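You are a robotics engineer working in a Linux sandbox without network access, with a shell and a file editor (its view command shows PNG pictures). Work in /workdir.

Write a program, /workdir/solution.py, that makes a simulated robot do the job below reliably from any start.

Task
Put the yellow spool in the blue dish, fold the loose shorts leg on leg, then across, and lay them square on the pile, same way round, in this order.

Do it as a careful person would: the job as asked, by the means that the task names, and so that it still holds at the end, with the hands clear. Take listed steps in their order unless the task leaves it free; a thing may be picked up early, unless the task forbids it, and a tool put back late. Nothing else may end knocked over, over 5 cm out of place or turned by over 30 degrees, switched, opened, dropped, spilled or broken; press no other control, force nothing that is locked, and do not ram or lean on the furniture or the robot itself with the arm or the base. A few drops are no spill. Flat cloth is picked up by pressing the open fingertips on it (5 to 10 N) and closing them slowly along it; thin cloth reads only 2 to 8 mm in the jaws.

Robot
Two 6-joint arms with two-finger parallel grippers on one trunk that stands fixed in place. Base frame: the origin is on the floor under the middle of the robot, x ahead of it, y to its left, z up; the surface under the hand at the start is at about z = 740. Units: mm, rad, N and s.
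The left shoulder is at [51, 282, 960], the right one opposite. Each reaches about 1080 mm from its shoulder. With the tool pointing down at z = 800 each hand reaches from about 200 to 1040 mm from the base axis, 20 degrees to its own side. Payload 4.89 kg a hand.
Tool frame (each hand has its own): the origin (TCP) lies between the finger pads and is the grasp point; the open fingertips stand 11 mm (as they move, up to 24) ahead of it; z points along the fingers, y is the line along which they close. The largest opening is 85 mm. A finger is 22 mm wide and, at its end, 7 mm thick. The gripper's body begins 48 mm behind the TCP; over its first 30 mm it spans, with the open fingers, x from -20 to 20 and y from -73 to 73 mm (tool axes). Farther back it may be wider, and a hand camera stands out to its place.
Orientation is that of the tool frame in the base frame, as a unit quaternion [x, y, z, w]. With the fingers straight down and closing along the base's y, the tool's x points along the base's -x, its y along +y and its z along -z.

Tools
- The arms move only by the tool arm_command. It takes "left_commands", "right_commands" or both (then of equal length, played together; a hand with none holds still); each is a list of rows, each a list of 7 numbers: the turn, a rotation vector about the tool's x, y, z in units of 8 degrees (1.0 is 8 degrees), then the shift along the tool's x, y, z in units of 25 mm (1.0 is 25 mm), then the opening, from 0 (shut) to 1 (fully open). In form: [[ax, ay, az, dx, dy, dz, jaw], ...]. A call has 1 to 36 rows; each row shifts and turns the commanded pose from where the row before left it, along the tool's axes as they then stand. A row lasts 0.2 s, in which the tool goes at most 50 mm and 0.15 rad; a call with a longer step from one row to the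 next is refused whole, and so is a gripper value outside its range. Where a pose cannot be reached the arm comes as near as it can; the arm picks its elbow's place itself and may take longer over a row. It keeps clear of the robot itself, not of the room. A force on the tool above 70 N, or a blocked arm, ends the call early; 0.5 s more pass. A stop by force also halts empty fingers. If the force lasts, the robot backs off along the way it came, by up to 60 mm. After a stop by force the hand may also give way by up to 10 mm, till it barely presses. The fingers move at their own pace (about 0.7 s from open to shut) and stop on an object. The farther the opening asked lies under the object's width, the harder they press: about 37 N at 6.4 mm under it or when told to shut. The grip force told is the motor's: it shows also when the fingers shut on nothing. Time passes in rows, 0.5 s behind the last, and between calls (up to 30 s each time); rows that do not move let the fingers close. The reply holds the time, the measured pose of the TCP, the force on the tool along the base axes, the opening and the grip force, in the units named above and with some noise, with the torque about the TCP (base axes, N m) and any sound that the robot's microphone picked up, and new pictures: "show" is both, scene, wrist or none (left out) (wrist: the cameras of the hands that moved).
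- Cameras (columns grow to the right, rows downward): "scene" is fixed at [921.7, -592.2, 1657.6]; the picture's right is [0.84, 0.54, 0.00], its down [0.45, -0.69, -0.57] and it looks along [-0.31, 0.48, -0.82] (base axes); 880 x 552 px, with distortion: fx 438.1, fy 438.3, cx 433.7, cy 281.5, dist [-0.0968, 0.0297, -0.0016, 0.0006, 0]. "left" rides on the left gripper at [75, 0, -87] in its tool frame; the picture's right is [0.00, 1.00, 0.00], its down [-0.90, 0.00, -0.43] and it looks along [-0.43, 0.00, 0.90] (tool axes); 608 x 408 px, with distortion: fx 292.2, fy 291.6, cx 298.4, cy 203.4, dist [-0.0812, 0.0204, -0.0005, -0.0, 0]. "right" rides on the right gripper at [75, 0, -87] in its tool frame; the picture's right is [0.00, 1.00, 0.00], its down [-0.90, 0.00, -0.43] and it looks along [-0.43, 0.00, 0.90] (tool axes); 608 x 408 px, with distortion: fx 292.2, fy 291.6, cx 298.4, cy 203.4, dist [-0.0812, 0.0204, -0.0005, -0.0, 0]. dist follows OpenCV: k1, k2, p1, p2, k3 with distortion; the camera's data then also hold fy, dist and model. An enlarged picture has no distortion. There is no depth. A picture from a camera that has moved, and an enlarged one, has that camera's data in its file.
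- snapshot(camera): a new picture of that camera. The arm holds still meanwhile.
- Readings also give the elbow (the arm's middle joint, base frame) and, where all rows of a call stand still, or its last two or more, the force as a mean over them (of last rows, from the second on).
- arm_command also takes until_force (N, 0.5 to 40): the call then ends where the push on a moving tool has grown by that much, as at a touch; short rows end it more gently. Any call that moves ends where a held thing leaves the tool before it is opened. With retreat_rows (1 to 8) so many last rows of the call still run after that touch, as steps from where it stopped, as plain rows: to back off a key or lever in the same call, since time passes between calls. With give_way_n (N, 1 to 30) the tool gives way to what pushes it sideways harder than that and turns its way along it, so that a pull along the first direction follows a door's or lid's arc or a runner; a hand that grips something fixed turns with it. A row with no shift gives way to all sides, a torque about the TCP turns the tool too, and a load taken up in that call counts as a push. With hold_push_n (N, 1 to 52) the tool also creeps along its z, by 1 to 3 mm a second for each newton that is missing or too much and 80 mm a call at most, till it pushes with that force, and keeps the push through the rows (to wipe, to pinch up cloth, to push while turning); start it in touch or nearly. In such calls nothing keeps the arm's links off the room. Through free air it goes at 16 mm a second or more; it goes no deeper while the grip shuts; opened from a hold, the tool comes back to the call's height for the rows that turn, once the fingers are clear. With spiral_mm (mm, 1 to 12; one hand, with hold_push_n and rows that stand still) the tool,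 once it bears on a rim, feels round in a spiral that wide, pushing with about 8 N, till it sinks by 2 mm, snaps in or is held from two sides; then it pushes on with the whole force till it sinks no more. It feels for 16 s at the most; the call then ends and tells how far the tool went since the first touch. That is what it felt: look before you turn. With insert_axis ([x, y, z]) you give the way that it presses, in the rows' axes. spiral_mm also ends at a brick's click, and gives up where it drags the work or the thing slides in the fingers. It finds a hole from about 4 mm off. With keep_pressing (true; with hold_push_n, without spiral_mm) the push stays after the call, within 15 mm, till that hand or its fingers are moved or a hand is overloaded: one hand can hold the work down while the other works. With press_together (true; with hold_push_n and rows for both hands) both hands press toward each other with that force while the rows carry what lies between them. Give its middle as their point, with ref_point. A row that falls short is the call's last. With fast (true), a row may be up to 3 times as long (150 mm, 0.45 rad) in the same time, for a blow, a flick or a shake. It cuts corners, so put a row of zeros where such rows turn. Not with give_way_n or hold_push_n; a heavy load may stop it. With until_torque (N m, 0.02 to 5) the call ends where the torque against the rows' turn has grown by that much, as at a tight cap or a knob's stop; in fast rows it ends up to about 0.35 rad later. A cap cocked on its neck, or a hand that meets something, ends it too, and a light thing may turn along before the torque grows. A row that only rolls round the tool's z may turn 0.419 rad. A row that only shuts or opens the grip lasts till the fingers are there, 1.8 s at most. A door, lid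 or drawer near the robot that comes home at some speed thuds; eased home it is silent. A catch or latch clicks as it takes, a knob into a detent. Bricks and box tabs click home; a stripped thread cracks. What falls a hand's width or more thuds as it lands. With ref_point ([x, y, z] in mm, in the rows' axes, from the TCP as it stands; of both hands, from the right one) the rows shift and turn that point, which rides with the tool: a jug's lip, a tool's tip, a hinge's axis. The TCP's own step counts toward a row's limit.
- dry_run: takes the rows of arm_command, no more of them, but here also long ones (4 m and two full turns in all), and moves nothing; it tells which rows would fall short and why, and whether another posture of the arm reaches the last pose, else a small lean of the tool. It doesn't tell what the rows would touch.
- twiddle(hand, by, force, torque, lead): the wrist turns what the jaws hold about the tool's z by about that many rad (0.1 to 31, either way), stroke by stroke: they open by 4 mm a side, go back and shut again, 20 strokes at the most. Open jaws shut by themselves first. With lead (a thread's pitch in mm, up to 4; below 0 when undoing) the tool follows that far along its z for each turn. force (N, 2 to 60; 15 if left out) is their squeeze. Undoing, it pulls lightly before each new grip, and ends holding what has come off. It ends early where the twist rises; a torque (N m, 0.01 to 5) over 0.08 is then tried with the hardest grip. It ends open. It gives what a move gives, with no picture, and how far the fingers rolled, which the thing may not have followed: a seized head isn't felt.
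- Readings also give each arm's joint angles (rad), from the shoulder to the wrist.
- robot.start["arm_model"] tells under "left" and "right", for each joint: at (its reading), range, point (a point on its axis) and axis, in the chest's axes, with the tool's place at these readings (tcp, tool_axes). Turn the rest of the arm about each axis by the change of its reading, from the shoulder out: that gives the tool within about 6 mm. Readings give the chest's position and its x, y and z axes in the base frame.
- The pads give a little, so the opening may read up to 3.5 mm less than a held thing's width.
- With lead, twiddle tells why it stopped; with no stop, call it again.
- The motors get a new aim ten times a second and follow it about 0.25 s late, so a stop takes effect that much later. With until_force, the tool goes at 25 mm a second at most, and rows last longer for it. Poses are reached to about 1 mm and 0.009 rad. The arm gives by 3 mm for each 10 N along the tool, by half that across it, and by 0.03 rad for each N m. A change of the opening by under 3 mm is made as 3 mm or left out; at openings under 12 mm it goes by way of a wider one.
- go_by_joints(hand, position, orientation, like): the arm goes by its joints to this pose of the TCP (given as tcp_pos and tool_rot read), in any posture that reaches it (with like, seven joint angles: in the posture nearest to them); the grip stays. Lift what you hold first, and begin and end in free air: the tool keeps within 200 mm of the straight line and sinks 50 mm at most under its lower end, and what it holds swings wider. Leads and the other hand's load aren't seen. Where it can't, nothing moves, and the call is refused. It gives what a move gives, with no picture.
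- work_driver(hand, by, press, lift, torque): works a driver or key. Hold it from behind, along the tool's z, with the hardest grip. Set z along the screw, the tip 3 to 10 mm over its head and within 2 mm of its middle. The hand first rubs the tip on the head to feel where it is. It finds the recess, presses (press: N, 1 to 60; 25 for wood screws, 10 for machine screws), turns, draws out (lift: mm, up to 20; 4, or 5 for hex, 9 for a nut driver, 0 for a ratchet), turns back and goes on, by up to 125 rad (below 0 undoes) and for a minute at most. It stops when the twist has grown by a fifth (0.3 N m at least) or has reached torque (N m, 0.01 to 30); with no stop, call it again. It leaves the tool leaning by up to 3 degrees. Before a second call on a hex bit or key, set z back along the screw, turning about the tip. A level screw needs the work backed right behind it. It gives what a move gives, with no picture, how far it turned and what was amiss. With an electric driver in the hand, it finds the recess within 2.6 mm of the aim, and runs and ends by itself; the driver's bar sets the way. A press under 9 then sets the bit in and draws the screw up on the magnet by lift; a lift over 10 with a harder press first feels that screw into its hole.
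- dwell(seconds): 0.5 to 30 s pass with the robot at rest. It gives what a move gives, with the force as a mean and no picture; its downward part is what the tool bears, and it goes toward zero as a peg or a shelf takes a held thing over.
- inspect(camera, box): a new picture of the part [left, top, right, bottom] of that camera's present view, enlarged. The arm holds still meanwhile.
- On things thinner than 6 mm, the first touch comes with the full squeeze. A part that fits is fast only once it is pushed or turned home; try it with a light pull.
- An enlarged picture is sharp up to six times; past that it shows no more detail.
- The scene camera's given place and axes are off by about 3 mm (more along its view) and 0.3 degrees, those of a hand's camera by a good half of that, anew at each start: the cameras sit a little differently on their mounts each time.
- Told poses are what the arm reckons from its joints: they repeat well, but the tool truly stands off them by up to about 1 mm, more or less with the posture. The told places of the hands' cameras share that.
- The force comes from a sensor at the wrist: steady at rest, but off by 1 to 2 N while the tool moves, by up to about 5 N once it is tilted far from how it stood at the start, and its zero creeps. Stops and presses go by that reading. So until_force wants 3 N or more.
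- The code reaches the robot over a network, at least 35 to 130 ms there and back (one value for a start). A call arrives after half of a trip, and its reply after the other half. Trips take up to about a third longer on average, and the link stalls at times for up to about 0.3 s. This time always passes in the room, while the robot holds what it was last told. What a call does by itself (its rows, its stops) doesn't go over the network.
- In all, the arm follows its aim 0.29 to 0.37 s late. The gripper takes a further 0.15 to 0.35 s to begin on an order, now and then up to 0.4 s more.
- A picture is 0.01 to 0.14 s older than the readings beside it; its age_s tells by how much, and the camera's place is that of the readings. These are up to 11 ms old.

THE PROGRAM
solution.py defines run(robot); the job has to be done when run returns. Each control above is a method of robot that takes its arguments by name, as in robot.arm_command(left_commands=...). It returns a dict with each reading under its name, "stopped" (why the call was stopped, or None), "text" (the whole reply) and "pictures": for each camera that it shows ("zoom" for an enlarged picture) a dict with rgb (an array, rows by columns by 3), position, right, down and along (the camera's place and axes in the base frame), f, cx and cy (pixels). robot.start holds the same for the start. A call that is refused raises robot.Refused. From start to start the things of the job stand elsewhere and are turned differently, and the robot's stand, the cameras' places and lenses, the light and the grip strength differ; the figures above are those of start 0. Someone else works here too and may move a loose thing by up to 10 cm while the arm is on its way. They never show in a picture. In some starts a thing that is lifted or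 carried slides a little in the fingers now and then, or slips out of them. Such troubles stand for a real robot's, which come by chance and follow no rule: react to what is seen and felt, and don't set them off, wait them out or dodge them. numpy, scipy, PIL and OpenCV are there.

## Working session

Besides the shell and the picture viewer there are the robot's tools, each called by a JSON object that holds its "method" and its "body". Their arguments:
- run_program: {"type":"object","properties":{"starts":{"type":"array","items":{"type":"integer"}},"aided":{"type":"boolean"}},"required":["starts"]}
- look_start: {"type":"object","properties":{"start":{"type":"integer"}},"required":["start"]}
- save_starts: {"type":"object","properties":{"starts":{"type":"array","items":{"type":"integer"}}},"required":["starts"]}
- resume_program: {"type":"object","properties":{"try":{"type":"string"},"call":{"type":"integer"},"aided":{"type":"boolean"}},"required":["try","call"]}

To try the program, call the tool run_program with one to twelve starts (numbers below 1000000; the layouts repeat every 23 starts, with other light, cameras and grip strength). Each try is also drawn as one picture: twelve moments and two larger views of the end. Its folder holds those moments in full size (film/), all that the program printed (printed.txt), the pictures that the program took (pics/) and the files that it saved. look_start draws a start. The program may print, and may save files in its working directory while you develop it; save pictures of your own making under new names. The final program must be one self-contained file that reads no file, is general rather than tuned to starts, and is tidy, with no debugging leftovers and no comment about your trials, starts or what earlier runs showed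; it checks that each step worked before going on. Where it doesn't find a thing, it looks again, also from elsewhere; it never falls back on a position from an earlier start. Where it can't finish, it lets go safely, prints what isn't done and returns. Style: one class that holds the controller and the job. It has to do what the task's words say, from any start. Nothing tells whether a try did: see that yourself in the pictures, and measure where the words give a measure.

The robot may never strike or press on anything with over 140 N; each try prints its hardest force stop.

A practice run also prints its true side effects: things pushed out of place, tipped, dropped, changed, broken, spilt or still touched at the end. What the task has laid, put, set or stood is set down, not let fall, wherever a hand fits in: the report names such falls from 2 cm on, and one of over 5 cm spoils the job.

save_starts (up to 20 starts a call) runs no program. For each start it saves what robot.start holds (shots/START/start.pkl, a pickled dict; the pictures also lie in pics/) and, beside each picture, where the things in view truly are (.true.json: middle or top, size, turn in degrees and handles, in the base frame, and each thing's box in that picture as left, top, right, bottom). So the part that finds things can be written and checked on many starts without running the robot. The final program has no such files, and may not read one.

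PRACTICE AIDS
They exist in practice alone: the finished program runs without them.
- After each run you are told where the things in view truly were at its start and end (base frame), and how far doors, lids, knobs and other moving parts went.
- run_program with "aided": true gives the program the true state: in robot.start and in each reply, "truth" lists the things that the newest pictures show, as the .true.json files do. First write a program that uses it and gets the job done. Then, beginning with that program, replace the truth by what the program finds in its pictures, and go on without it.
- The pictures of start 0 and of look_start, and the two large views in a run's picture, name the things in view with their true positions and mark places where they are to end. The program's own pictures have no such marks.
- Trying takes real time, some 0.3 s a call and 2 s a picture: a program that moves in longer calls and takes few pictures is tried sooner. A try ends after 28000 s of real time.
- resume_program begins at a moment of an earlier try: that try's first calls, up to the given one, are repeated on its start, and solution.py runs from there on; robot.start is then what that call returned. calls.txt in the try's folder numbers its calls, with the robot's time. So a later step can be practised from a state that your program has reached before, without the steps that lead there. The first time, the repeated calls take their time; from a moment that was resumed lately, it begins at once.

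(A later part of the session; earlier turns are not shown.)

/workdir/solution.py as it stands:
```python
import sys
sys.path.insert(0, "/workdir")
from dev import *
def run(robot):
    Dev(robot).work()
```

```bash
cd /workdir && wc -l job.py dev.py solution.py && sed -n 1,420p job.py
```

```text
 1202 job.py
   62 dev.py
    5 solution.py
 1269 total
"""Puts the spool in the dish, spreads the loose shorts, folds them twice and lays them on the pile."""
import itertools
import math

import cv2
import numpy as np
from scipy import ndimage
from scipy.spatial import cKDTree
from scipy.spatial.transform import Rotation

HANDS = ("left", "right")
OTHER = {"left": "right", "right": "left"}
SIDE = {"left": 1.0, "right": -1.0}
UP = np.array([0.0, 0.0, 1.0])

# The robot, in mm.
TOOL_DOWN = np.diag([-1.0, 1.0, -1.0])
FULL_GAP = 85.0
TIP_OPEN, TIP_SHUT = 11.0, 24.0
CAMERA_AT = np.array([75.0, 0.0, -87.0])
LINK_RADII = np.repeat([62.0, 62, 48, 46, 46, 44, 28, 25, 26], 7)
FINGER_LINK = np.repeat(np.arange(9), 7) == 7
ARM_ROOM = 32.0
STEP, BRISK = 48.0, 80.0

# The things, in mm.
TABLE_TOP = 740.0
SPOOL_WIDTH = 35.0
PILE_HEIGHT = 32.0
# Outlines of the shorts with the waist's middle at the origin and the legs along x: one outer seam,
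# the spread pair, the pair folded leg on leg. Last the folded pair, from the corner where both folds meet.
OUTER_SEAM = np.array([(0, 178), (48, 182), (100, 205), (160, 232), (220, 248), (280, 256), (295, 268), (380, 274), (462, 276)], float)
HALVED = np.vstack([(0, 0), (278, 0), (300, 17), (462, 47), OUTER_SEAM[::-1]])
SPREAD = np.vstack([HALVED[:1:-1] * (1, -1), HALVED[1:]])
FOLDED = np.array([(0, 0), (-7, -262), (25, -282), (172, -301), (192, -280), (194, -208), (245, -196), (262, -182), (264, 0)], float)
WAIST, CROSS_FOLD, FOLDED_LENGTH = 356.0, 274.0, 264.0
WIDEST_SLIT = 40.0
SEAM = float(np.linalg.norm(OUTER_SEAM[-1] - OUTER_SEAM[0]))
LOOSE, LAID_BY_WAIST, FOLDED_ONCE, FOLDED_TWICE, ON_PILE = range(5)

# The top view in which the table is charted.
CELL = 2.0
MAP_X, MAP_Y = (100.0, 1260.0), (-1360.0, 900.0)
GRID = np.dstack(np.meshgrid(np.arange(*MAP_X, CELL), np.arange(*MAP_Y, CELL), indexing="ij"))


def unit(v):
    v = np.asarray(v, float)
    return v / max(np.linalg.norm(v), 1e-9)


def dist(a, b):
    return float(np.linalg.norm(np.asarray(a, float) - np.asarray(b, float)))


def heading(v):
    return math.degrees(math.atan2(v[1], v[0]))


def direction(angle):
    return np.array([math.cos(math.radians(angle)), math.sin(math.radians(angle))])


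def left_of(v):
    return np.array([-v[1], v[0]])


def wrap(angle, period=360.0):
    return (angle + period / 2) % period - period / 2


def turn(axis, angle):
    return Rotation.from_rotvec(unit(axis) * math.radians(angle)).as_matrix()


def at(xy, z):
    return np.array([xy[0], xy[1], z], float)


def placed(points, origin, angle):
    """Points of a flat shape, turned by the angle and moved to the origin."""
    along = direction(angle)
    return np.asarray(origin) + np.asarray(points, float) @ np.array([along, left_of(along)])


def tool(yaw, lean=0.0, toward=0.0):
    """Fingers down and camera looking along yaw, with the fingertips leaning toward a heading."""
    return turn(at(direction(toward - 90), 0), lean) @ turn(UP, yaw) @ TOOL_DOWN


def yaw_of(rot):
    return heading(rot[:, 1]) - 90


def cell(p):
    return (np.asarray(p, float)[..., :2] - (MAP_X[0], MAP_Y[0])) / CELL


def world(c):
    return np.asarray(c, float) * CELL + (MAP_X[0], MAP_Y[0])


def sample(layer, points):
    """The values of a top view layer at these places."""
    index = np.clip(np.round(cell(points)).astype(int), 0, np.array(layer.shape[:2]) - 1)
    return layer[index[..., 0], index[..., 1]]


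def morph(mask, operation, radius):
    size = 2 * int(round(radius / CELL)) + 1
    return cv2.morphologyEx(mask.astype(np.uint8), operation, cv2.getStructuringElement(cv2.MORPH_ELLIPSE, (size, size))) > 0


def blur(layer, mm):
    return cv2.GaussianBlur(layer.astype(np.float32), (0, 0), mm / CELL)


def filled(polygon):
    mask = np.zeros(GRID.shape[:2], np.uint8)
    cv2.fillPoly(mask, [np.int32(np.round(cell(polygon)[:, ::-1] * 16))], 1, shift=4)
    return mask > 0


def area_of(mask):
    return mask.sum() * CELL ** 2


def distance_to(mask):
    return cv2.distanceTransform((~mask).astype(np.uint8), cv2.DIST_L2, 5) * CELL


def blobs(mask, least):
    """The connected parts of at least this area, largest first."""
    labels, _ = ndimage.label(mask)
    areas = np.bincount(labels.ravel())[1:] * CELL ** 2
    return [labels == i + 1 for i in np.argsort(-areas) if areas[i] >= least]


def resampled(polygon, step):
    """Evenly spaced points round a closed polygon."""
    closed = np.vstack([polygon, polygon[:1]])
    run = np.r_[0, np.cumsum(np.linalg.norm(np.diff(closed, axis=0), axis=1))]
    marks = np.arange(0, run[-1], step)
    return np.c_[np.interp(marks, run, closed[:, 0]), np.interp(marks, run, closed[:, 1])]


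def covering(shape):
    """Points on a shape's rim and within it."""
    rim = resampled(shape, 50)
    return np.vstack([rim, (rim[::2] + rim.mean(0)) / 2, (3 * rim + rim.mean(0)) / 4])


def outline(mask):
    """The rim of a blob, anticlockwise, a point every 4 mm."""
    contour = max(cv2.findContours(mask.astype(np.uint8), cv2.RETR_EXTERNAL, cv2.CHAIN_APPROX_NONE)[0], key=len)
    rim = ndimage.gaussian_filter1d(world(contour[:, 0, ::-1]), 1.5, axis=0, mode="wrap")
    ahead = np.roll(rim, -1, axis=0)
    return resampled(rim if np.sum(rim[:, 0] * ahead[:, 1] - rim[:, 1] * ahead[:, 0]) > 0 else rim[::-1], 4.0)


def tangents(rim, reach=3):
    step = np.roll(rim, -reach, axis=0) - np.roll(rim, reach, axis=0)
    return step / np.maximum(np.linalg.norm(step, axis=1, keepdims=True), 1e-9)


def corners_of(rim, least=38.0):
    """The rim's outward corners, as (index, degrees of turn, direction into the blob)."""
    before, after = rim - np.roll(rim, 8, axis=0), np.roll(rim, -8, axis=0) - rim
    bend = wrap(np.degrees(np.arctan2(after[:, 1], after[:, 0]) - np.arctan2(before[:, 1], before[:, 0])))
    peaks = np.where((bend == ndimage.maximum_filter1d(bend, 13, mode="wrap")) & (bend > least))[0]
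    return [(i, bend[i], unit(unit(after[i]) - unit(before[i]))) for i in peaks]


def project(pic, points):
    offset = np.asarray(points, np.float32) - np.float32(pic["position"])
    depth = offset @ np.float32(pic["along"])
    x, y = (np.clip(offset @ np.float32(pic[axis]) / np.maximum(depth, 1.0), -2.2, 2.2) for axis in ("right", "down"))
    k1, k2, p1, p2, k3 = (float(k) for k in pic.get("dist", np.zeros(5)))
    r2 = x * x + y * y
    radial = 1 + r2 * (k1 + r2 * (k2 + r2 * k3))
    u = pic["f"] * (x * radial + 2 * p1 * x * y + p2 * (r2 + 2 * x * x)) + pic["cx"]
    v = pic.get("fy", pic["f"]) * (y * radial + p1 * (r2 + 2 * y * y) + 2 * p2 * x * y) + pic["cy"]
    return u, v, depth


def back_project(pic, pixels, z):
    """Where the rays through these pixels meet the height z."""
    lens = np.array([[pic["f"], 0, pic["cx"]], [0, pic.get("fy", pic["f"]), pic["cy"]], [0, 0, 1]])
    flat = cv2.undistortPoints(np.asarray(pixels, float).reshape(-1, 1, 2), lens, np.asarray(pic.get("dist", np.zeros(5)), float))[:, 0]
    rays = flat[:, :1] * pic["right"] + flat[:, 1:] * pic["down"] + pic["along"]
    return pic["position"] + rays * ((z - pic["position"][2]) / rays[:, 2:])


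class Job:
    """The controller and the job. A step that goes wrong raises RuntimeError, and the job looks again."""

    def __init__(self, robot):
        self.robot = robot
        self.state = dict(robot.start)
        self.arms = {h: self.measure_arm(self.model()[h]) for h in HANDS}
        self.aim = {h: self.measured(h) for h in HANDS}
        self.jaw = {h: 0.0 if self.state[h + "_gripper_force"] > 10 else min(1.0, self.gap(h) / FULL_GAP) for h in HANDS}
        self.table = None
        self.wall = math.inf
        self.target = None
        self.dish = None
        self.pile = None
        self.room = None
        self.shorts_at = None
        self.shakes = 0
        self.stage = LOOSE

    def model(self):  #DEV
        return self.robot.start["arm_model"]  #DEV

    # ---------------------------------------------------------------- the arms' geometry

    def measure_arm(self, model):
        arm = {name: np.array(value, float) for name, value in model.items()}
        point, axis = arm["point"], arm["axis"]
        arm["chest"] = np.array(self.state["chest position"], float)
        arm["base"] = point[0] + arm["chest"]
        arm["offset"] = float((point[5] - point[0]) @ axis[1])
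        arm["upper"] = np.linalg.norm(np.cross(point[3] - point[1], axis[1]))
        arm["fore"] = np.linalg.norm(np.cross(point[4] - point[3], axis[1]))
        arm["wrist"] = np.linalg.norm(np.cross(point[6] - point[5], axis[6]))
        arm["hand"] = abs(float((arm["tcp"] - point[5]) @ axis[6]))
        return arm

    def joints(self, h):
        """The places of an arm's joints at its present angles."""
        arm = self.arms[h]
        rot, shift, places = np.eye(3), arm["chest"], []
        for point, axis, angle in zip(arm["point"], arm["axis"], np.array(self.state[h + "_joint angles"]) - arm["at"]):
            places.append(rot @ point + shift)
            step = Rotation.from_rotvec(axis * angle).as_matrix()
            rot, shift = rot @ step, shift + rot @ (point - step @ point)
        return places

    def posture(self, h, pos, rot, limit=0.985):
        """Balls that fill the arm's links at this pose, or None where it is out of reach or meets the table or the wall."""
        arm, z = self.arms[h], rot[:, 2]
        wrist = pos - arm["hand"] * z - arm["base"]
        radius = math.hypot(wrist[0], wrist[1])
        if radius < abs(arm["offset"]) + 45:
            return None
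        out = at(direction(heading(wrist) - math.degrees(math.asin(arm["offset"] / radius))), 0)
        link = unit((z @ out) * UP - z[2] * out)
        cuff = wrist - arm["wrist"] * link
        span = math.hypot(cuff @ out, cuff[2])
        if not 0.16 < span / (arm["upper"] + arm["fore"]) < limit or rot[:, 0] @ link > 0.95:
            return None
        rise = math.atan2(cuff[2], cuff @ out) + math.acos((span ** 2 + arm["upper"] ** 2 - arm["fore"] ** 2) / (2 * span * arm["upper"]))
        elbow = arm["upper"] * (math.cos(rise) * out + math.sin(rise) * UP)
        inward, tip, across = at(left_of(out), 0) * arm["offset"], pos - arm["base"], 40 * rot[:, 1]
        ends = np.array([(inward, elbow + inward), (elbow + inward, elbow), (elbow, cuff - inward), (cuff - 1.4 * inward, cuff),
                         (cuff - 55 * link, wrist), (wrist - 55 * z, tip - 90 * z), (tip - 50 * z - across, tip - 50 * z + across),
                         (tip - 50 * z, tip), (tip - 90 * z, tip + rot @ CAMERA_AT)])
        balls = arm["base"] + (ends[:, :1] + (ends[:, 1:] - ends[:, :1]) * np.linspace(0, 1, 7)[:, None]).reshape(-1, 3)
        free = ((balls[:, 2] - LINK_RADII > TABLE_TOP - 3) | FINGER_LINK) & (balls[:, 0] + LINK_RADII < self.wall)
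        return balls if free.all() else None

    @staticmethod
    def apart(balls, others, room=ARM_ROOM):
        return (np.linalg.norm(balls[:, None] - others, axis=2) - LINK_RADII[:, None] - LINK_RADII).min() > room

    def outward(self, h, p):
        return heading(np.asarray(p)[:2] - self.arms[h]["base"][:2])

    def reach_for(self, h, p, yaw=None, jaw=None):
        """The most upright pose at p with about this yaw, or None."""
        out = self.outward(h, p)
        yaw = out if yaw is None else out + np.clip(wrap(yaw - out), -110, 110)
        for lean in range(0, 85, 4):
            rot = tool(yaw, lean, out)
            if self.posture(h, p, rot, 0.972) is not None:
                return p, rot, jaw
        return None

    # ---------------------------------------------------------------- moving

    def measured(self, h):
        return np.array(self.state[h + "_tcp_pos"], float), Rotation.from_quat(self.state[h + "_tool_rot"]).as_matrix()

    def pos(self, h):
        return self.aim[h][0].copy()

    def gap(self, h):
        return self.state[h + "_finger_gap"]

    def tracks(self, legs, start=None):
        """Rows of (position, rotation, jaw) for both hands. A leg maps hands to such a triple, in which None keeps
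        a part as it is; its "step" is the most mm in a row, and its "rows" the least number of rows."""
        now = {h: (*(start or self.aim)[h][:2], self.jaw[h]) for h in HANDS}
        tracks = {h: [] for h in HANDS}
        for leg in legs:
            goal = {h: tuple(old if new is None else new for old, new in zip(now[h], (*leg.get(h, ()), None, None, None))) for h in HANDS}
            spin = {h: Rotation.from_matrix(now[h][1].T @ goal[h][1]).as_rotvec() for h in HANDS}
            step = leg.get("step", STEP)
            needs = [(dist(goal[h][0], now[h][0]) / step, np.linalg.norm(spin[h]) / (0.145 * max(1, step / STEP))) for h in HANDS]
            count = max(leg.get("rows", 1), math.ceil(np.max(needs)))
            shares = np.arange(1, count + 1) / count
            for h in HANDS:
                (p, rot, jaw), (q, _, new_jaw) = now[h], goal[h]
                turns = Rotation.from_rotvec(np.outer(shares, spin[h])).as_matrix()
                tracks[h] += [(p + t * (q - p), rot @ step, jaw + t * (new_jaw - jaw)) for t, step in zip(shares, turns)]
            now = goal
        return tracks

    def feasible(self, legs, start=None):
        """Whether the arms reach all along these legs and keep apart."""
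        if any(pose is None for leg in legs for pose in leg.values()):
            return False
        tracks = self.tracks(legs, start)
        for row in list(zip(*tracks.values()))[::-1]:
            balls = [self.posture(h, p, rot, 0.994) for h, (p, rot, _) in zip(HANDS, row)]
            if balls[0] is None or balls[1] is None or not self.apart(*balls):
                return False
        return True

    def move(self, *legs, **options):
        """Plays the legs. Returns whether a touch that was asked for ended them."""
        if any(pose is None for leg in legs for pose in leg.values()):
            raise RuntimeError("a place is out of reach")
        tracks = {h: track for h, track in self.tracks(legs).items() if any(h in leg for leg in legs)}
        if any(leg.get("step", STEP) > STEP for leg in legs):
            options["fast"] = True
        for first in range(0, max(map(len, tracks.values())), 36):
            commands = {}
            for h, track in tracks.items():
                (p, rot), rows = self.aim[h], []
                for q, new_rot, jaw in track[first:first + 36]:
                    spin = np.degrees(Rotation.from_matrix(rot.T @ new_rot).as_rotvec()) / 8
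                    rows.append([float(v) for v in (*spin, *rot.T @ (q - p) / 25, np.clip(jaw, 0, 1))])
                    p, rot, self.jaw[h] = q, new_rot, jaw
                commands[h + "_commands"], self.aim[h] = rows, (p, rot)
            try:
                self.state.update(self.robot.arm_command(**commands, **options))
            except self.robot.Refused as refusal:
                raise RuntimeError(f"a move was refused: {refusal}") from refusal
            stopped = self.state["stopped"]
            miss = max(dist(self.measured(h)[0], self.pos(h)) for h in tracks)
            self.log_move(commands, options, miss)  #DEV
            if stopped or miss > 12 or "hold_push_n" in options or "out of reach" in self.state["text"]:
                self.aim.update({h: self.measured(h) for h in tracks})
            if stopped and "until_force" in options:
                return True
            if stopped or (miss > 30 and "hold_push_n" not in options):
                raise RuntimeError(stopped or "a hand fell short")
        return False

    def rest_pose(self, h):
        return np.array([430.0, SIDE[h] * 520, TABLE_TOP + 400]), tool(0)

    def travel(self, goals):
        """Takes empty hands through free air to these poses, one by way of its rest pose where the arms would meet."""
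        rests = {h: self.rest_pose(h) for h in goals}
        ways = [[goals]]
        for h in goals:
            others = {o: pose for o, pose in goals.items() if o != h}
            ways += [[{h: goals[h]}, goals], [{h: rests[h], **others}, goals], [{h: rests[h]}, {h: rests[h], **others}, goals]]
        ways += [[rests, goals]] + [[rests, {h: goals[h]}, goals] for h in goals]
        self.move(*next((legs for legs in ways if self.feasible(legs)), [rests, goals]))

    def raised(self, hands, by):
        return {h: (self.pos(h) + by * UP,) for h in hands}

    # ---------------------------------------------------------------- seeing

    def picture(self, h):
        reply = self.robot.snapshot(camera=h)
        self.truth = reply.get("truth")  #DEV
        pic = dict(reply["pictures"][h])
        pic["clear"] = self.clear_pixels(h, pic)
        rgb = cv2.GaussianBlur(pic["rgb"].astype(np.float32), (0, 0), 0.7)
        some = rgb[::3, ::3][pic["clear"][::3, ::3]]
        warmth = some[:, 0] - some[:, 2]
        wood = np.median(some[warmth > 0.75 * np.percentile(warmth, 90)], axis=0)
        pic["tint"], pic["warmth"] = rgb / wood, (rgb[..., 0] - rgb[..., 2]) / (wood[0] - wood[2])
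        return pic

    def clear_pixels(self, camera, pic):
        """The pixels that the robot itself does not fill."""
        hidden = np.zeros(pic["rgb"].shape[:2], np.uint8)
        for h in HANDS:
            joints, (tcp, rot) = self.joints(h), self.measured(h)
            y, z, half = rot[:, 1], rot[:, 2], self.gap(h) / 2
            links = [(joints[0], joints[3], 85), (joints[3], joints[4], 70)]
            if h == camera:
                tip = TIP_SHUT + 3 if half < 38 else TIP_OPEN + 4
                finger = list(itertools.product((-14, 14), (half - 3, half + 13), (tip, -25)))
                knuckle = [(x, *yz) for x in (-18, 18) for yz in ((half + 4, -15), (half + 28, -15), (80, -48), (half / 2 + 8, -60), (80, -60))]
                for part, side in itertools.product((finger, knuckle), (-1, 1)):
                    u, v, _ = project(pic, tcp + np.array(part) * (1, side, 1) @ rot.T)
                    cv2.fillConvexPoly(hidden, cv2.convexHull(np.int32(np.c_[u, v])), 1)
            else:
                links += [(joints[4], joints[5], 70), (joints[5], joints[6] - 100 * z, 70), (joints[6] - 110 * z, tcp - 80 * z, 60),
                          (tcp - 70 * z - 45 * y, tcp - 70 * z + 45 * y, 35), (tcp - 90 * z, tcp + rot @ CAMERA_AT, 35)]
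                links += [(tcp - 60 * z + side * 45 * y, tcp + 10 * z + side * (half + 6) * y, 20) for side in (-1, 1)]
            for start, end, radius in links:
                for u, v, depth in zip(*project(pic, np.linspace(start, end, 14))):
                    slant = 1 + ((u - pic["cx"]) ** 2 + (v - pic["cy"]) ** 2) / pic["f"] ** 2 / 2
                    if depth > 40 and slant < 3:
                        cv2.circle(hidden, (int(u), int(v)), int(radius * slant * pic["f"] / depth), 1, -1)
        hidden[:2], hidden[int(len(hidden) * 0.96):], hidden[:, :2], hidden[:, -2:] = 1, 1, 1, 1
        return hidden == 0

    def chart(self, pics, height=4.0):
        """The top view at this height over the table: tint and warmth, both 1 on bare wood, and what was seen."""
        points = np.dstack([GRID, np.full(GRID.shape[:2], TABLE_TOP + height)])
        tint, warmth = np.ones(GRID.shape[:2] + (3,), np.float32), np.ones(GRID.shape[:2], np.float32)
        best = np.full(GRID.shape[:2], np.inf, np.float32)
        for pic in pics:
            u, v, depth = (a.astype(np.float32) for a in project(pic, points))
            cost = np.hypot(1.5 * np.linalg.norm(GRID - pic["position"][:2], axis=2), pic["position"][2] - TABLE_TOP)
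            use = (cv2.remap(pic["clear"].astype(np.uint8), u, v, cv2.INTER_NEAREST) > 0) & (depth > 30) & (cost < best)
            tint[use], warmth[use] = (cv2.remap(pic[layer], u, v, cv2.INTER_LINEAR)[use] for layer in ("tint", "warmth"))
            best[use] = cost[use]
        return {"tint": tint, "warmth": warmth, "seen": np.isfinite(best)}
```

```bash
cd /workdir && sed -n 420,830p job.py
```

```text
    def view_pose(self, h, target, height, back=0.0):
        """An open-handed pose whose camera has the target in the middle of what the fingers leave free."""
        target = np.asarray(target, float)
        for back in np.arange(back, 600, 20.0):
            eye = at(target - back * direction(self.outward(h, target)), TABLE_TOP + height)
            ray = unit(at(target, TABLE_TOP) - eye)
            side = unit(np.array([0.0, 1.0, 0.0]) - ray * ray[1])
            rot = np.column_stack([np.cross(side, ray), side, ray]) @ turn([0, 1, 0], 10)
            if self.posture(h, eye - rot @ CAMERA_AT, rot, 0.975) is not None:
                return eye - rot @ CAMERA_AT, rot, 1.0
        return (*self.rest_pose(h), 1.0)

    def look_from(self, targets, height):
        self.travel({h: self.view_pose(h, target, height) for h, target in targets.items()})
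        return [self.picture(h) for h in targets]

    def on_table(self, points, margin=0.0):
        return np.all((points > self.table[0] + margin) & (points < self.table[1] - margin), axis=-1)

    def cloth_in(self, view):
        tint = view["tint"]
        grey = view["seen"] & (view["warmth"] < 0.42) & (tint.mean(2) < 0.85) & self.on_table(GRID, 6)
        blue = morph((tint[..., 2] > 2.6 * tint[..., 0]) & (tint[..., 2] > 0.4), cv2.MORPH_OPEN, 4)
        grey &= ~morph(blue, cv2.MORPH_DILATE, 14)
        return morph(morph(grey, cv2.MORPH_OPEN, 2), cv2.MORPH_CLOSE, 3)

    def colour_blob(self, pic, colour):
        """The pixels of the largest yellow or blue thing on the table, or None."""
        red, green, blue = np.moveaxis(pic["tint"], 2, 0)
        hit = (blue < 0.55 * red) & (green > 0.7 * red) & (red > 0.35) if colour == "yellow" else (blue > 2.6 * red) & (blue > 0.35)
        hit = cv2.morphologyEx((hit & pic["clear"]).astype(np.uint8), cv2.MORPH_OPEN, np.ones((3, 3), np.uint8))
        count, labels, stats, middles = cv2.connectedComponentsWithStats(hit)
        best, most = None, 250.0 if colour == "yellow" else 2000.0
        for i in range(1, count):
            p = back_project(pic, middles[i], TABLE_TOP + 18)[0]
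            area = stats[i, cv2.CC_STAT_AREA] * ((p - pic["position"]) @ pic["along"] / pic["f"]) ** 2
            if area > most and self.on_table(p[:2]):
                best, most = labels == i, area
        return best

    def spot_spool(self, pic):
        """The spool's middle and the heading of its axis, or None."""
        thread = self.colour_blob(pic, "yellow")
        if thread is None:
            return None
        white = (pic["tint"][..., 2] > 1.17 * pic["tint"][..., 0]) & (pic["tint"][..., 0] > 0.7) & pic["clear"]
        body, whole = (back_project(pic, np.argwhere(part)[:, ::-1], TABLE_TOP + SPOOL_WIDTH / 2)[:, :2] for part in (thread, thread | white))
        whole = whole[np.linalg.norm(whole - body.mean(0), axis=1) < 40]
        return body.mean(0), heading(np.linalg.eigh(np.cov(whole.T))[1][:, 1])

    def spot_dish(self, pic):
        """The dish's middle and the heading of its long side, or None unless all of it shows."""
        blue = self.colour_blob(pic, "blue")
        if blue is None or not pic["clear"][cv2.dilate(blue.astype(np.uint8), np.ones((5, 5), np.uint8)) > 0].all():
            return None
        middle, size, angle = cv2.minAreaRect(back_project(pic, np.argwhere(blue)[:, ::-1], TABLE_TOP + 16)[:, :2].astype(np.float32))
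        return np.array(middle), angle + (90 if size[1] > size[0] else 0)

    def survey(self):
        """Finds the table, the loose shorts and the pile."""
        pics = []
        for x, height in ((520, 700), (700, 640), (420, 640)):
            pics += self.look_from({"left": (x, 330), "right": (x, -480)}, height)
            view = self.chart(pics)
            wood = blobs(morph(view["seen"] & (view["warmth"] > 0.6), cv2.MORPH_OPEN, 10), 0)[0]
            rows, columns = (np.where(sums > 0.3 * sums.max())[0] for sums in (wood.sum(1), wood.sum(0)))
            self.table = world([(rows[0], columns[0]), (rows[-1], columns[-1])])
            garments = blobs(self.cloth_in(view), 15000)[:2]
            edge_seen = all(sample(view["seen"], np.array([x, 0.0])) for x in (self.table[0, 0] - 12, self.table[1, 0] + 12))
            self.show("survey", view, self.cloth_in(view)); self.note(self.table.tolist(), edge_seen)  #DEV
            if len(garments) == 2 and edge_seen:
                break
        if len(garments) < 2:
            raise RuntimeError("the shorts or the pile are not in sight")
        self.wall = self.table[1, 0] - 15
        loose, self.pile = sorted(garments, key=lambda m: m.sum() / np.prod(cv2.minAreaRect(np.float32(np.argwhere(m)))[1]) + area_of(m) / 1e5)
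        self.shorts_at = GRID[loose].mean(0)
        return pics

    def search(self, spot, pics, name):
        """What spot finds in these pictures, or else from other places over the table."""
        near, far = self.table[:, 0]
        for x, y in [(None, None), (near + 250, 150), (far - 250, 150), (near + 250, 500), (far - 250, 500)]:
            if x is not None:
                pics = self.look_from({"left": (x, max(y, 250)), "right": (x, -y - 100)}, 550)
            found = [(dist(thing[0], pic["position"][:2]), thing) for pic in pics for thing in [spot(pic)] if thing]
            if found:
                return min(found, key=lambda f: f[0])[1]
        raise RuntimeError(f"the {name} is not in sight")

    # ---------------------------------------------------------------- the spool

    def grip_rotation(self, h, p, closing):
        """The most upright rotation at p whose fingers close along this heading."""
        out = self.outward(h, p)
        pose = self.reach_for(h, p, out + wrap(closing - 90 - out, 180))
        if pose is None:
            raise RuntimeError("a place is out of reach")
        return pose[1]

    def close_look(self, h, spot, place, name, height=280):
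        pics = self.look_from({h: place}, height)
        return self.search(spot, pics, name)

    def see_to_spool(self):
        """Puts the spool in the dish unless it is seen there."""
        pics = self.survey() if self.room is None else self.look_from({"right": self.dish[0]}, 320)
        spool = self.search(self.spot_spool, pics, "spool")
        self.dish = self.search(self.spot_dish, pics, "dish")
        for _ in range(7):
            h = min(HANDS, key=lambda h: max(dist(p, self.arms[h]["base"][:2]) for p in (spool[0], self.dish[0])))
            self.travel({OTHER[h]: self.rest_pose(OTHER[h])})
            self.dish = self.close_look(h, self.spot_dish, self.dish[0], "dish", 320)
            spool = self.close_look(h, self.spot_spool, spool[0], "spool")
            self.note("spool", spool, "dish", self.dish)  #DEV
            if self.in_dish(spool[0]):
                self.mark_obstacles()
                return True
            try:
                self.carry_spool(h, spool)
                spool = self.dish
            except RuntimeError as error:
                self.note("spool error", error)  #DEV
                self.move({h: (None, None, 0.7)}, self.raised([h], 90))
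        raise RuntimeError("the spool is not in the dish")

    def in_dish(self, p):
        return np.all(np.abs(placed(p - self.dish[0], (0, 0), -self.dish[1])) < (42, 34))

    def carry_spool(self, h, spool):
        grip_z, carry_z = TABLE_TOP + 26, TABLE_TOP + 68
        rot = self.grip_rotation(h, at(spool[0], grip_z), spool[1] + 90)
        self.travel({h: (at(spool[0], grip_z + 90), rot, 0.85)})
        seen = self.spot_spool(self.picture(h))
        if seen is None or dist(seen[0], spool[0]) > 12:
            raise RuntimeError("the spool has moved")
        self.move({h: (at(spool[0], grip_z),), "step": 25}, {h: ()}, {h: (None, None, 0.0)})
        self.move({h: (at(spool[0], carry_z),), "step": 20})
        self.expect_spool(h)
        for _ in range(3):
            rot = self.grip_rotation(h, at(self.dish[0], grip_z), self.dish[1])
            self.move({h: (at(self.dish[0], carry_z), rot), "step": 35})
            if self.over_dish(h):
                break
            self.move({h: (at(self.dish[0], carry_z + 150),), "step": 30})
            self.dish = self.spot_dish(self.picture(h)) or self.dish
        self.expect_spool(h)
        self.move({h: (at(self.dish[0], grip_z + 5),), "step": 15}, {"rows": 2})
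        self.move({h: (None, None, 0.58)}, {h: (at(self.dish[0], grip_z + 95),), "step": 25})

    def over_dish(self, h):
        """Whether the hand's camera shows blue where the dish is expected."""
        view = self.chart([self.picture(h)], 10)
        inside = filled(placed([(-45, -35), (45, -35), (45, 35), (-45, 35)], *self.dish))
        around = morph(inside, cv2.MORPH_DILATE, 60) & ~morph(inside, cv2.MORPH_DILATE, 30)
        blue = view["tint"][..., 2] > 2.0 * view["tint"][..., 0]
        wood = view["warmth"] > 0.5
        self.note("over dish", (inside & view["seen"]).sum(), (inside & view["seen"] & blue).sum(), (around & view["seen"] & blue).sum())  #DEV
        return (inside & view["seen"] & blue).sum() > 300 > (around & view["seen"] & blue).sum()

    def expect_spool(self, h):
        if not SPOOL_WIDTH - 12 < self.gap(h) < SPOOL_WIDTH + 22:
            raise RuntimeError("the spool is not in the hand")

    # ---------------------------------------------------------------- seeing the shorts

    def mark_obstacles(self):
        self.room = distance_to(self.pile | filled(placed([(-58, -48), (58, -48), (58, 48), (-58, 48)], *self.dish)))

    def loose_cloth(self, view):
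        parts = blobs(self.cloth_in(view) & (self.room > 22), 3000)
        return ndimage.binary_fill_holes(parts[0]) if parts else None

    def look_at_shorts(self, height=660, apart=190):
        """The top view and the shorts' silhouette in it, from as many places as it takes to see all round them."""
        pics, middle, cloth = [], self.shorts_at, None
        for shift in (0, 1, 2):
            x = np.clip(middle[0], self.table[0, 0] + 250, self.table[1, 0] - 250)
            ahead = (40, -170, 170)[shift]
            pics += self.look_from({"left": (x + ahead, max(middle[1] + apart, 130)), "right": (x - ahead, min(middle[1] - apart, 0))}, height)
            view = self.chart(pics)
            cloth = self.loose_cloth(view)
            if cloth is not None and view["seen"][morph(cloth, cv2.MORPH_DILATE, 10) & self.on_table(GRID)].all():
                break
        if cloth is None:
            return view, None
        self.shorts_at = GRID[cloth].mean(0)
        self.keep("look", pics); self.show("look", view, cloth)  #DEV
        return view, cloth

    @staticmethod
    def stripes(view, cloth):
        """The stripes' heading, doubled, as complex numbers of size up to one."""
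        light = np.log(view["tint"].mean(2) + 0.02)
        dx, dy = np.gradient(blur(light, 1.5) - blur(light, 5))
        inner = morph(cloth, cv2.MORPH_ERODE, 9)
        cosine, sine, energy = (blur(part * inner, 9) for part in (dy * dy - dx * dx, -2 * dx * dy, dx * dx + dy * dy))
        return (cosine + 1j * sine) / (energy + 1e-7)

    def edges(self, view, cloth):
        """Stretches of the rim between two corners that look like an outer seam or the waist, best first."""
        rim = outline(cloth)
        along = tangents(rim)
        inward = along @ [[0, 1], [-1, 0]]
        grain = sample(self.stripes(view, cloth), rim + 22 * inward) / (along @ [1, 1j]) ** 2
        found = []
        for (first, bend, _), (last, other_bend, _) in itertools.permutations(corners_of(rim), 2):
            stretch = np.arange(first, last + (len(rim) if last < first else 0) + 1) % len(rim)
            chord, match = dist(rim[first], rim[last]), grain[stretch[5:-5]].mean() if len(stretch) > 50 else 0
            detour = 4.0 * (len(stretch) - 1) / chord - 1
            for kind, length, agreement in (("seam", SEAM, match.real), ("waist", WAIST, -match.real)):
                score = agreement - 2 * detour - (abs(chord - length) / 90) ** 2 + min(bend, other_bend, 80) / 200
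                if score > 0.55 and agreement > 0.4:
                    found.append({"kind": kind, "score": score, "ends": rim[[first, last]], "hem_first": match.imag < 0})
        return sorted(found, key=lambda edge: -edge["score"])

    @staticmethod
    def fit(shape, cloth):
        """Where this outline lies best on the silhouette: origin, angle, and how far the two rims are apart at most."""
        rim, model = resampled(outline(cloth), 1.0), resampled(shape, 6.0)
        tree, centre, best = cKDTree(rim), GRID[filled(placed(shape, (400, 0), 0))].mean(0) - (400, 0), None
        for angle in range(0, 360, 30):
            origin = GRID[cloth].mean(0) - placed(centre, (0, 0), angle)
            for _ in range(40):
                gaps, nearest = tree.query(placed(model, origin, angle))
                weight = 1 / (1 + (gaps / 12) ** 2)
                here, there = (np.average(p, axis=0, weights=weight) for p in (model, rim[nearest]))
                angle = math.degrees(np.angle(np.sum(weight * ((rim[nearest] - there) @ [1, 1j]) * ((model - here) @ [1, -1j]))))
                origin = there - placed(here, (0, 0), angle)
            if best is None or weight.mean() > best[0]:
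                best = weight.mean(), origin, angle, max(gaps.max(), cKDTree(placed(model, origin, angle)).query(rim)[0].max())
        return best[1:]

    # ---------------------------------------------------------------- handling cloth

    @staticmethod
    def pose_on_cloth(xy, yaw, lean, toward, rest):
        """The pose whose fingertips stand just over cloth that lies at this height above the table."""
        rot = tool(yaw, lean, toward)
        return at(xy, TABLE_TOP + rest + 6 + 11 * abs(math.sin(math.radians(lean)))) - 20 * rot[:, 2], rot

    def grips(self, h, xy, closing, strict=None, rest=0.0):
        """Poses that put level fingertips on the cloth at xy, as (cost, pose, balls), cheapest first.
        They close along the given heading, or along any other at a cost of strict for each 30 degrees."""
        found = []
        for twist, lean in itertools.product(range(0, 360, 30 if strict else 180), (0, 13, -13, 26, -26, 38, -38, -48)):
            yaw = closing - 90 + twist
            p, rot = self.pose_on_cloth(xy, yaw, lean, yaw, rest)
            balls = [self.posture(h, p + rise * UP, rot, 0.982) for rise in (0, 70)]
            if balls[0] is not None and balls[1] is not None:
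                cost = (strict or 0) * abs(wrap(twist, 180)) / 30 + abs(lean) / 16 + abs(wrap(yaw - self.outward(h, xy))) / 100
                found.append((cost, (p, rot), balls))
        return sorted(found, key=lambda grip: grip[0])

    def grip_pairs(self, spots, closing, strict=None):
        """Pairs of grips, one for each hand, that keep the arms apart, as (cost, poses), cheapest first."""
        return self.pairs(*(self.grips(h, spots[h], closing, strict)[:30] for h in HANDS))

    def pairs(self, *choices):
        for left, right in sorted(itertools.product(*choices), key=lambda pair: pair[0][0] + pair[1][0]):
            if all(self.apart(*balls, ARM_ROOM + 4) for balls in zip(left[2], right[2])):
                yield left[0] + right[0], {"left": left[1], "right": right[1]}

    def pinch(self, poses, opening=46.0, push=7.0):
        """Presses the open fingertips on the cloth, shuts them and lifts a little. Two hands give each other slack."""
        opening = dict(zip(poses, np.broadcast_to(opening, len(poses))))
        self.travel({h: (p + 70 * UP, rot, opening[h] / FULL_GAP) for h, (p, rot) in poses.items()})
        self.move({"step": 25, **{h: (p,) for h, (p, _) in poses.items()}})
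        slack = {h: 0.0 for h in poses}
        if len(poses) == 2:
            line = unit(self.pos("left") - self.pos("right"))
            slack = {h: -SIDE[h] * line * 0.35 * opening[h] * abs(line @ poses[h][1][:, 1]) for h in poses}
        self.move({"rows": 2}, {"rows": 6, **{h: (self.pos(h) + slack[h] + 0.2 * poses[h][1][:, 0], None, 0.0) for h in poses}}, hold_push_n=push)
        self.move({"step": 15, **self.raised(poses, 30)})
        self.expect_cloth(poses)

    def holds(self, h):
        return self.jaw[h] == 0 and self.gap(h) > 1.0

    def expect_cloth(self, hands):
        if not all(self.holds(h) for h in hands):
            raise RuntimeError("the shorts are not in the hand")

    def release(self, hands, opening=40.0):
        """Opens the hands and draws them back along the fingers."""
        self.move({h: (None, None, opening / FULL_GAP) for h in hands},
                  {"step": 20, **{h: (self.pos(h) - 40 * self.aim[h][1][:, 2],) for h in hands}}, self.raised_from(hands, 40, 45))

    def raised_from(self, hands, back, by):
        return {h: (self.pos(h) - back * self.aim[h][1][:, 2] + by * UP,) for h in hands}

    def clutter(self, points, room=45.0):
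        """How badly cloth at these points would hang off the table or crowd the dish and the pile."""
        off = np.maximum(np.maximum(self.table[0] + 20 - points, points - self.table[1] + 25), 0).max(-1)
        crowd = np.maximum(room - sample(self.room, points), 0)
        return (off ** 2 + 4 * crowd ** 2).mean(-1) / 10

    def spots(self, step=30):
        (near, _), (far, left) = self.table
        return np.array(list(itertools.product(np.arange(near, far - 50, step), np.arange(-450, left + 250, step))))

    def reach(self, h, points):
        return np.linalg.norm(points - self.arms[h]["base"][:2], axis=-1)

    def trail(self, h, top, low, run, tail):
        """Lets the shorts hang from one hand and drags their lowest corner out on the table, toward the other hand.
        The hand sinks from top to low over the run, which leaves the corner about tail behind it."""
        other, plans = OTHER[h], []
        band = np.array(list(itertools.product(np.linspace(-tail - 90, -0.3 * low, 7), (-130, 0, 130))))
        for angle in SIDE[h] * np.arange(45, 136, 15):
            way, ends = direction(angle), self.spots()
            cost = self.clutter(ends[:, None] + placed(band, (0, 0), angle)) + abs(abs(angle) - 90) / 15
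            cost += (np.maximum(self.reach(other, ends - tail * way) - 720, 0) / 80) ** 2
            cost += (np.maximum(self.reach(h, ends - run * way) - 780, 0) / 80) ** 2
            cost += (np.maximum(420 - (ends - np.array([[0], [run]])[:, None] * way)[..., 0].min(0), 0) / 50) ** 2
            plans += [(cost[i], ends[i], way) for i in np.argsort(cost)[:12]]
        for _, end, way in sorted(plans, key=lambda plan: plan[0]):
            lift = self.pos(h)[:2] + 0.3 * (end - run * way - self.pos(h)[:2])
            legs = [{h: self.reach_for(h, at(lift, TABLE_TOP + 300)), other: self.rest_pose(other), "step": BRISK},
                    {h: self.reach_for(h, at(end - run * way, TABLE_TOP + top)), "step": BRISK}, {"rows": 2},
                    {h: self.reach_for(h, at(end - run / 2 * way, TABLE_TOP + (top + low) / 2)), "step": 42},
                    {h: self.reach_for(h, at(end, TABLE_TOP + low)), other: self.view_pose(other, end - (tail + 20) * way, 480, 60), "step": 42}]
            if self.feasible(legs):
                self.note("trail", h, end, heading(way), _)  #DEV
                self.move(*legs)
                self.expect_cloth([h])
                return way
        raise RuntimeError("no room to hang the shorts")

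    def take_tail(self, h, way):
        """Pinches the corner that trails farthest behind the other hand."""
        pics = [self.picture(h)]
        view = self.chart(pics, 8)
        cloth = self.loose_cloth(view)
        self.keep("tail", pics)  #DEV
        if cloth is None:
            raise RuntimeError("no corner of the shorts is in sight")
        rim = outline(cloth)
        tips = [(rim[i] @ way - 0.5 * min(bend, 100), rim[i], inward) for i, bend, inward in corners_of(rim, 25)
                if sample(view["seen"], rim[i] - 15 * inward)]
        self.show("tail", view, cloth, [min(tips, key=lambda tip: tip[0])[1]] if tips else [])  #DEV
        self.pinch_corner(h, [tip[1:] for tip in sorted(tips, key=lambda tip: tip[0])[:2]])

    def pinch_corner(self, h, corners):
        """Pinches the first of these corners, each a tip and the direction into the cloth, that the hand can get at."""
        for tip, inward in corners:
            for _, (p, rot), _ in self.grips(h, tip + 22 * inward, heading(inward) + 90, 0.6)[:12]:
                if self.feasible([{h: (p,)}], {**self.aim, h: (p + 70 * UP, rot)}):
                    return self.pinch({h: (p, rot)})
        raise RuntimeError("no corner of the shorts is within reach")

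    def lay_plans(self, span, run, footprint, bias, angles=range(-30, 31, 5)):
        """Places for laying what hangs from both hands, best first, as (the hands' last middle, the garment's heading).
        The hands come over the run, which is below zero toward the robot; the footprint is given from their middle."""
        plans, ends = [], self.spots(25)
        for angle in angles:
            ahead = direction(angle)
            cost = self.clutter(ends[:, None] + placed(footprint, (0, 0), angle)) + bias(ends, angle)
            for h in HANDS:
                last = ends + SIDE[h] * span / 2 * left_of(ahead)
                first = last - run * ahead
                cost += (np.maximum(self.reach(h, last) - 900, 0) / 60) ** 2 + 100 * (self.reach(h, last) > 1030)
                cost += (np.maximum(self.reach(h, first) - 950, 0) / 30) ** 2 + (np.maximum(first[:, 0] - self.wall + 70, 0) / 30) ** 2
                cost += 100 * ((last[:, 0] > self.wall - 70) | (self.reach(h, last) < 335)) + (np.maximum(290 - first[:, 0], 0) / 30) ** 2
            plans += [(cost[i], ends[i], angle) for i in np.argsort(cost)[:6]]
        return [plan[1:] for plan in sorted(plans, key=lambda plan: plan[0])]

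    def lay_legs(self, poses, end, angle, span, run, drop, lean=0.0):
        """The legs that lift the cloth from these grips till it hangs, and those that lay it down to end here,
        with the fingertips leaning back over it."""
        (left, _), (right, _) = poses["left"], poses["right"]
        line, held, ahead = heading(left - right), dist(left, right), direction(angle)
        swing, middle = wrap(angle + 90 - line), (left + right)[:2] / 2
        start, sway = end - run * ahead, abs(ahead[1]) * span / 2
        start = start + (np.clip(start[0], 295 + sway, min(self.wall - 60, 1020) - sway) - start[0]) * ahead

        def pair(place, height, width, share=1.0, lean=0.0):
            leg = {}
            for h in HANDS:
                p, yaw = at(place + SIDE[h] * width / 2 * direction(line + share * swing), TABLE_TOP + height), yaw_of(poses[h][1]) + share * swing
                leg[h] = (p, tool(yaw, lean, heading(start - end))) if lean else self.reach_for(h, p, yaw)
            return leg

        low = max(left[2], right[2]) - TABLE_TOP
        lift = [{"step": BRISK, **pair(middle + share * (start - middle), low + rise * (drop + 30 - low), min(held, span), share)}
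                for share, rise in ((0.3, 0.25), (0.65, 0.65), (1.0, 1.0))]
        down = [{"step": 38, **pair(start + share * (end - start), height, span, 1.0, lean * share)}
                for share, height in ((0.5, 0.47 * drop + 20), (0.93, 50 + lean / 5), (1.0, 28 + lean / 5))]
        return lift + [{"rows": 2}], down

    def stretch(self, most):
        """Draws the hands apart till the cloth between them is taut."""
        line = self.pos("left") - self.pos("right")
        gain = (most - np.linalg.norm(line)) / 2
        if gain > 4:
            wide = {h: self.reach_for(h, self.pos(h) + SIDE[h] * gain * unit(line), yaw_of(self.aim[h][1])) for h in HANDS}
            self.move({"step": 10, **wide}, until_force=4)
        self.expect_cloth(HANDS)
        return dist(self.pos("left"), self.pos("right"))

    # ---------------------------------------------------------------- spreading the shorts

    def shake_out(self, cloth):
        """Works from any grip to two far corners, by taking the lowest one in turn, and lays the shorts by those.
        Each new shake begins at another place."""
        self.travel({"right": self.rest_pose("right")})
        self.shakes += 1
        if area_of(cloth) < 60000 and self.shakes % 2:
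            depth = distance_to(~cloth)
            p = at(GRID[depth > 0.8 * depth.max()].mean(0), TABLE_TOP + 75)
```

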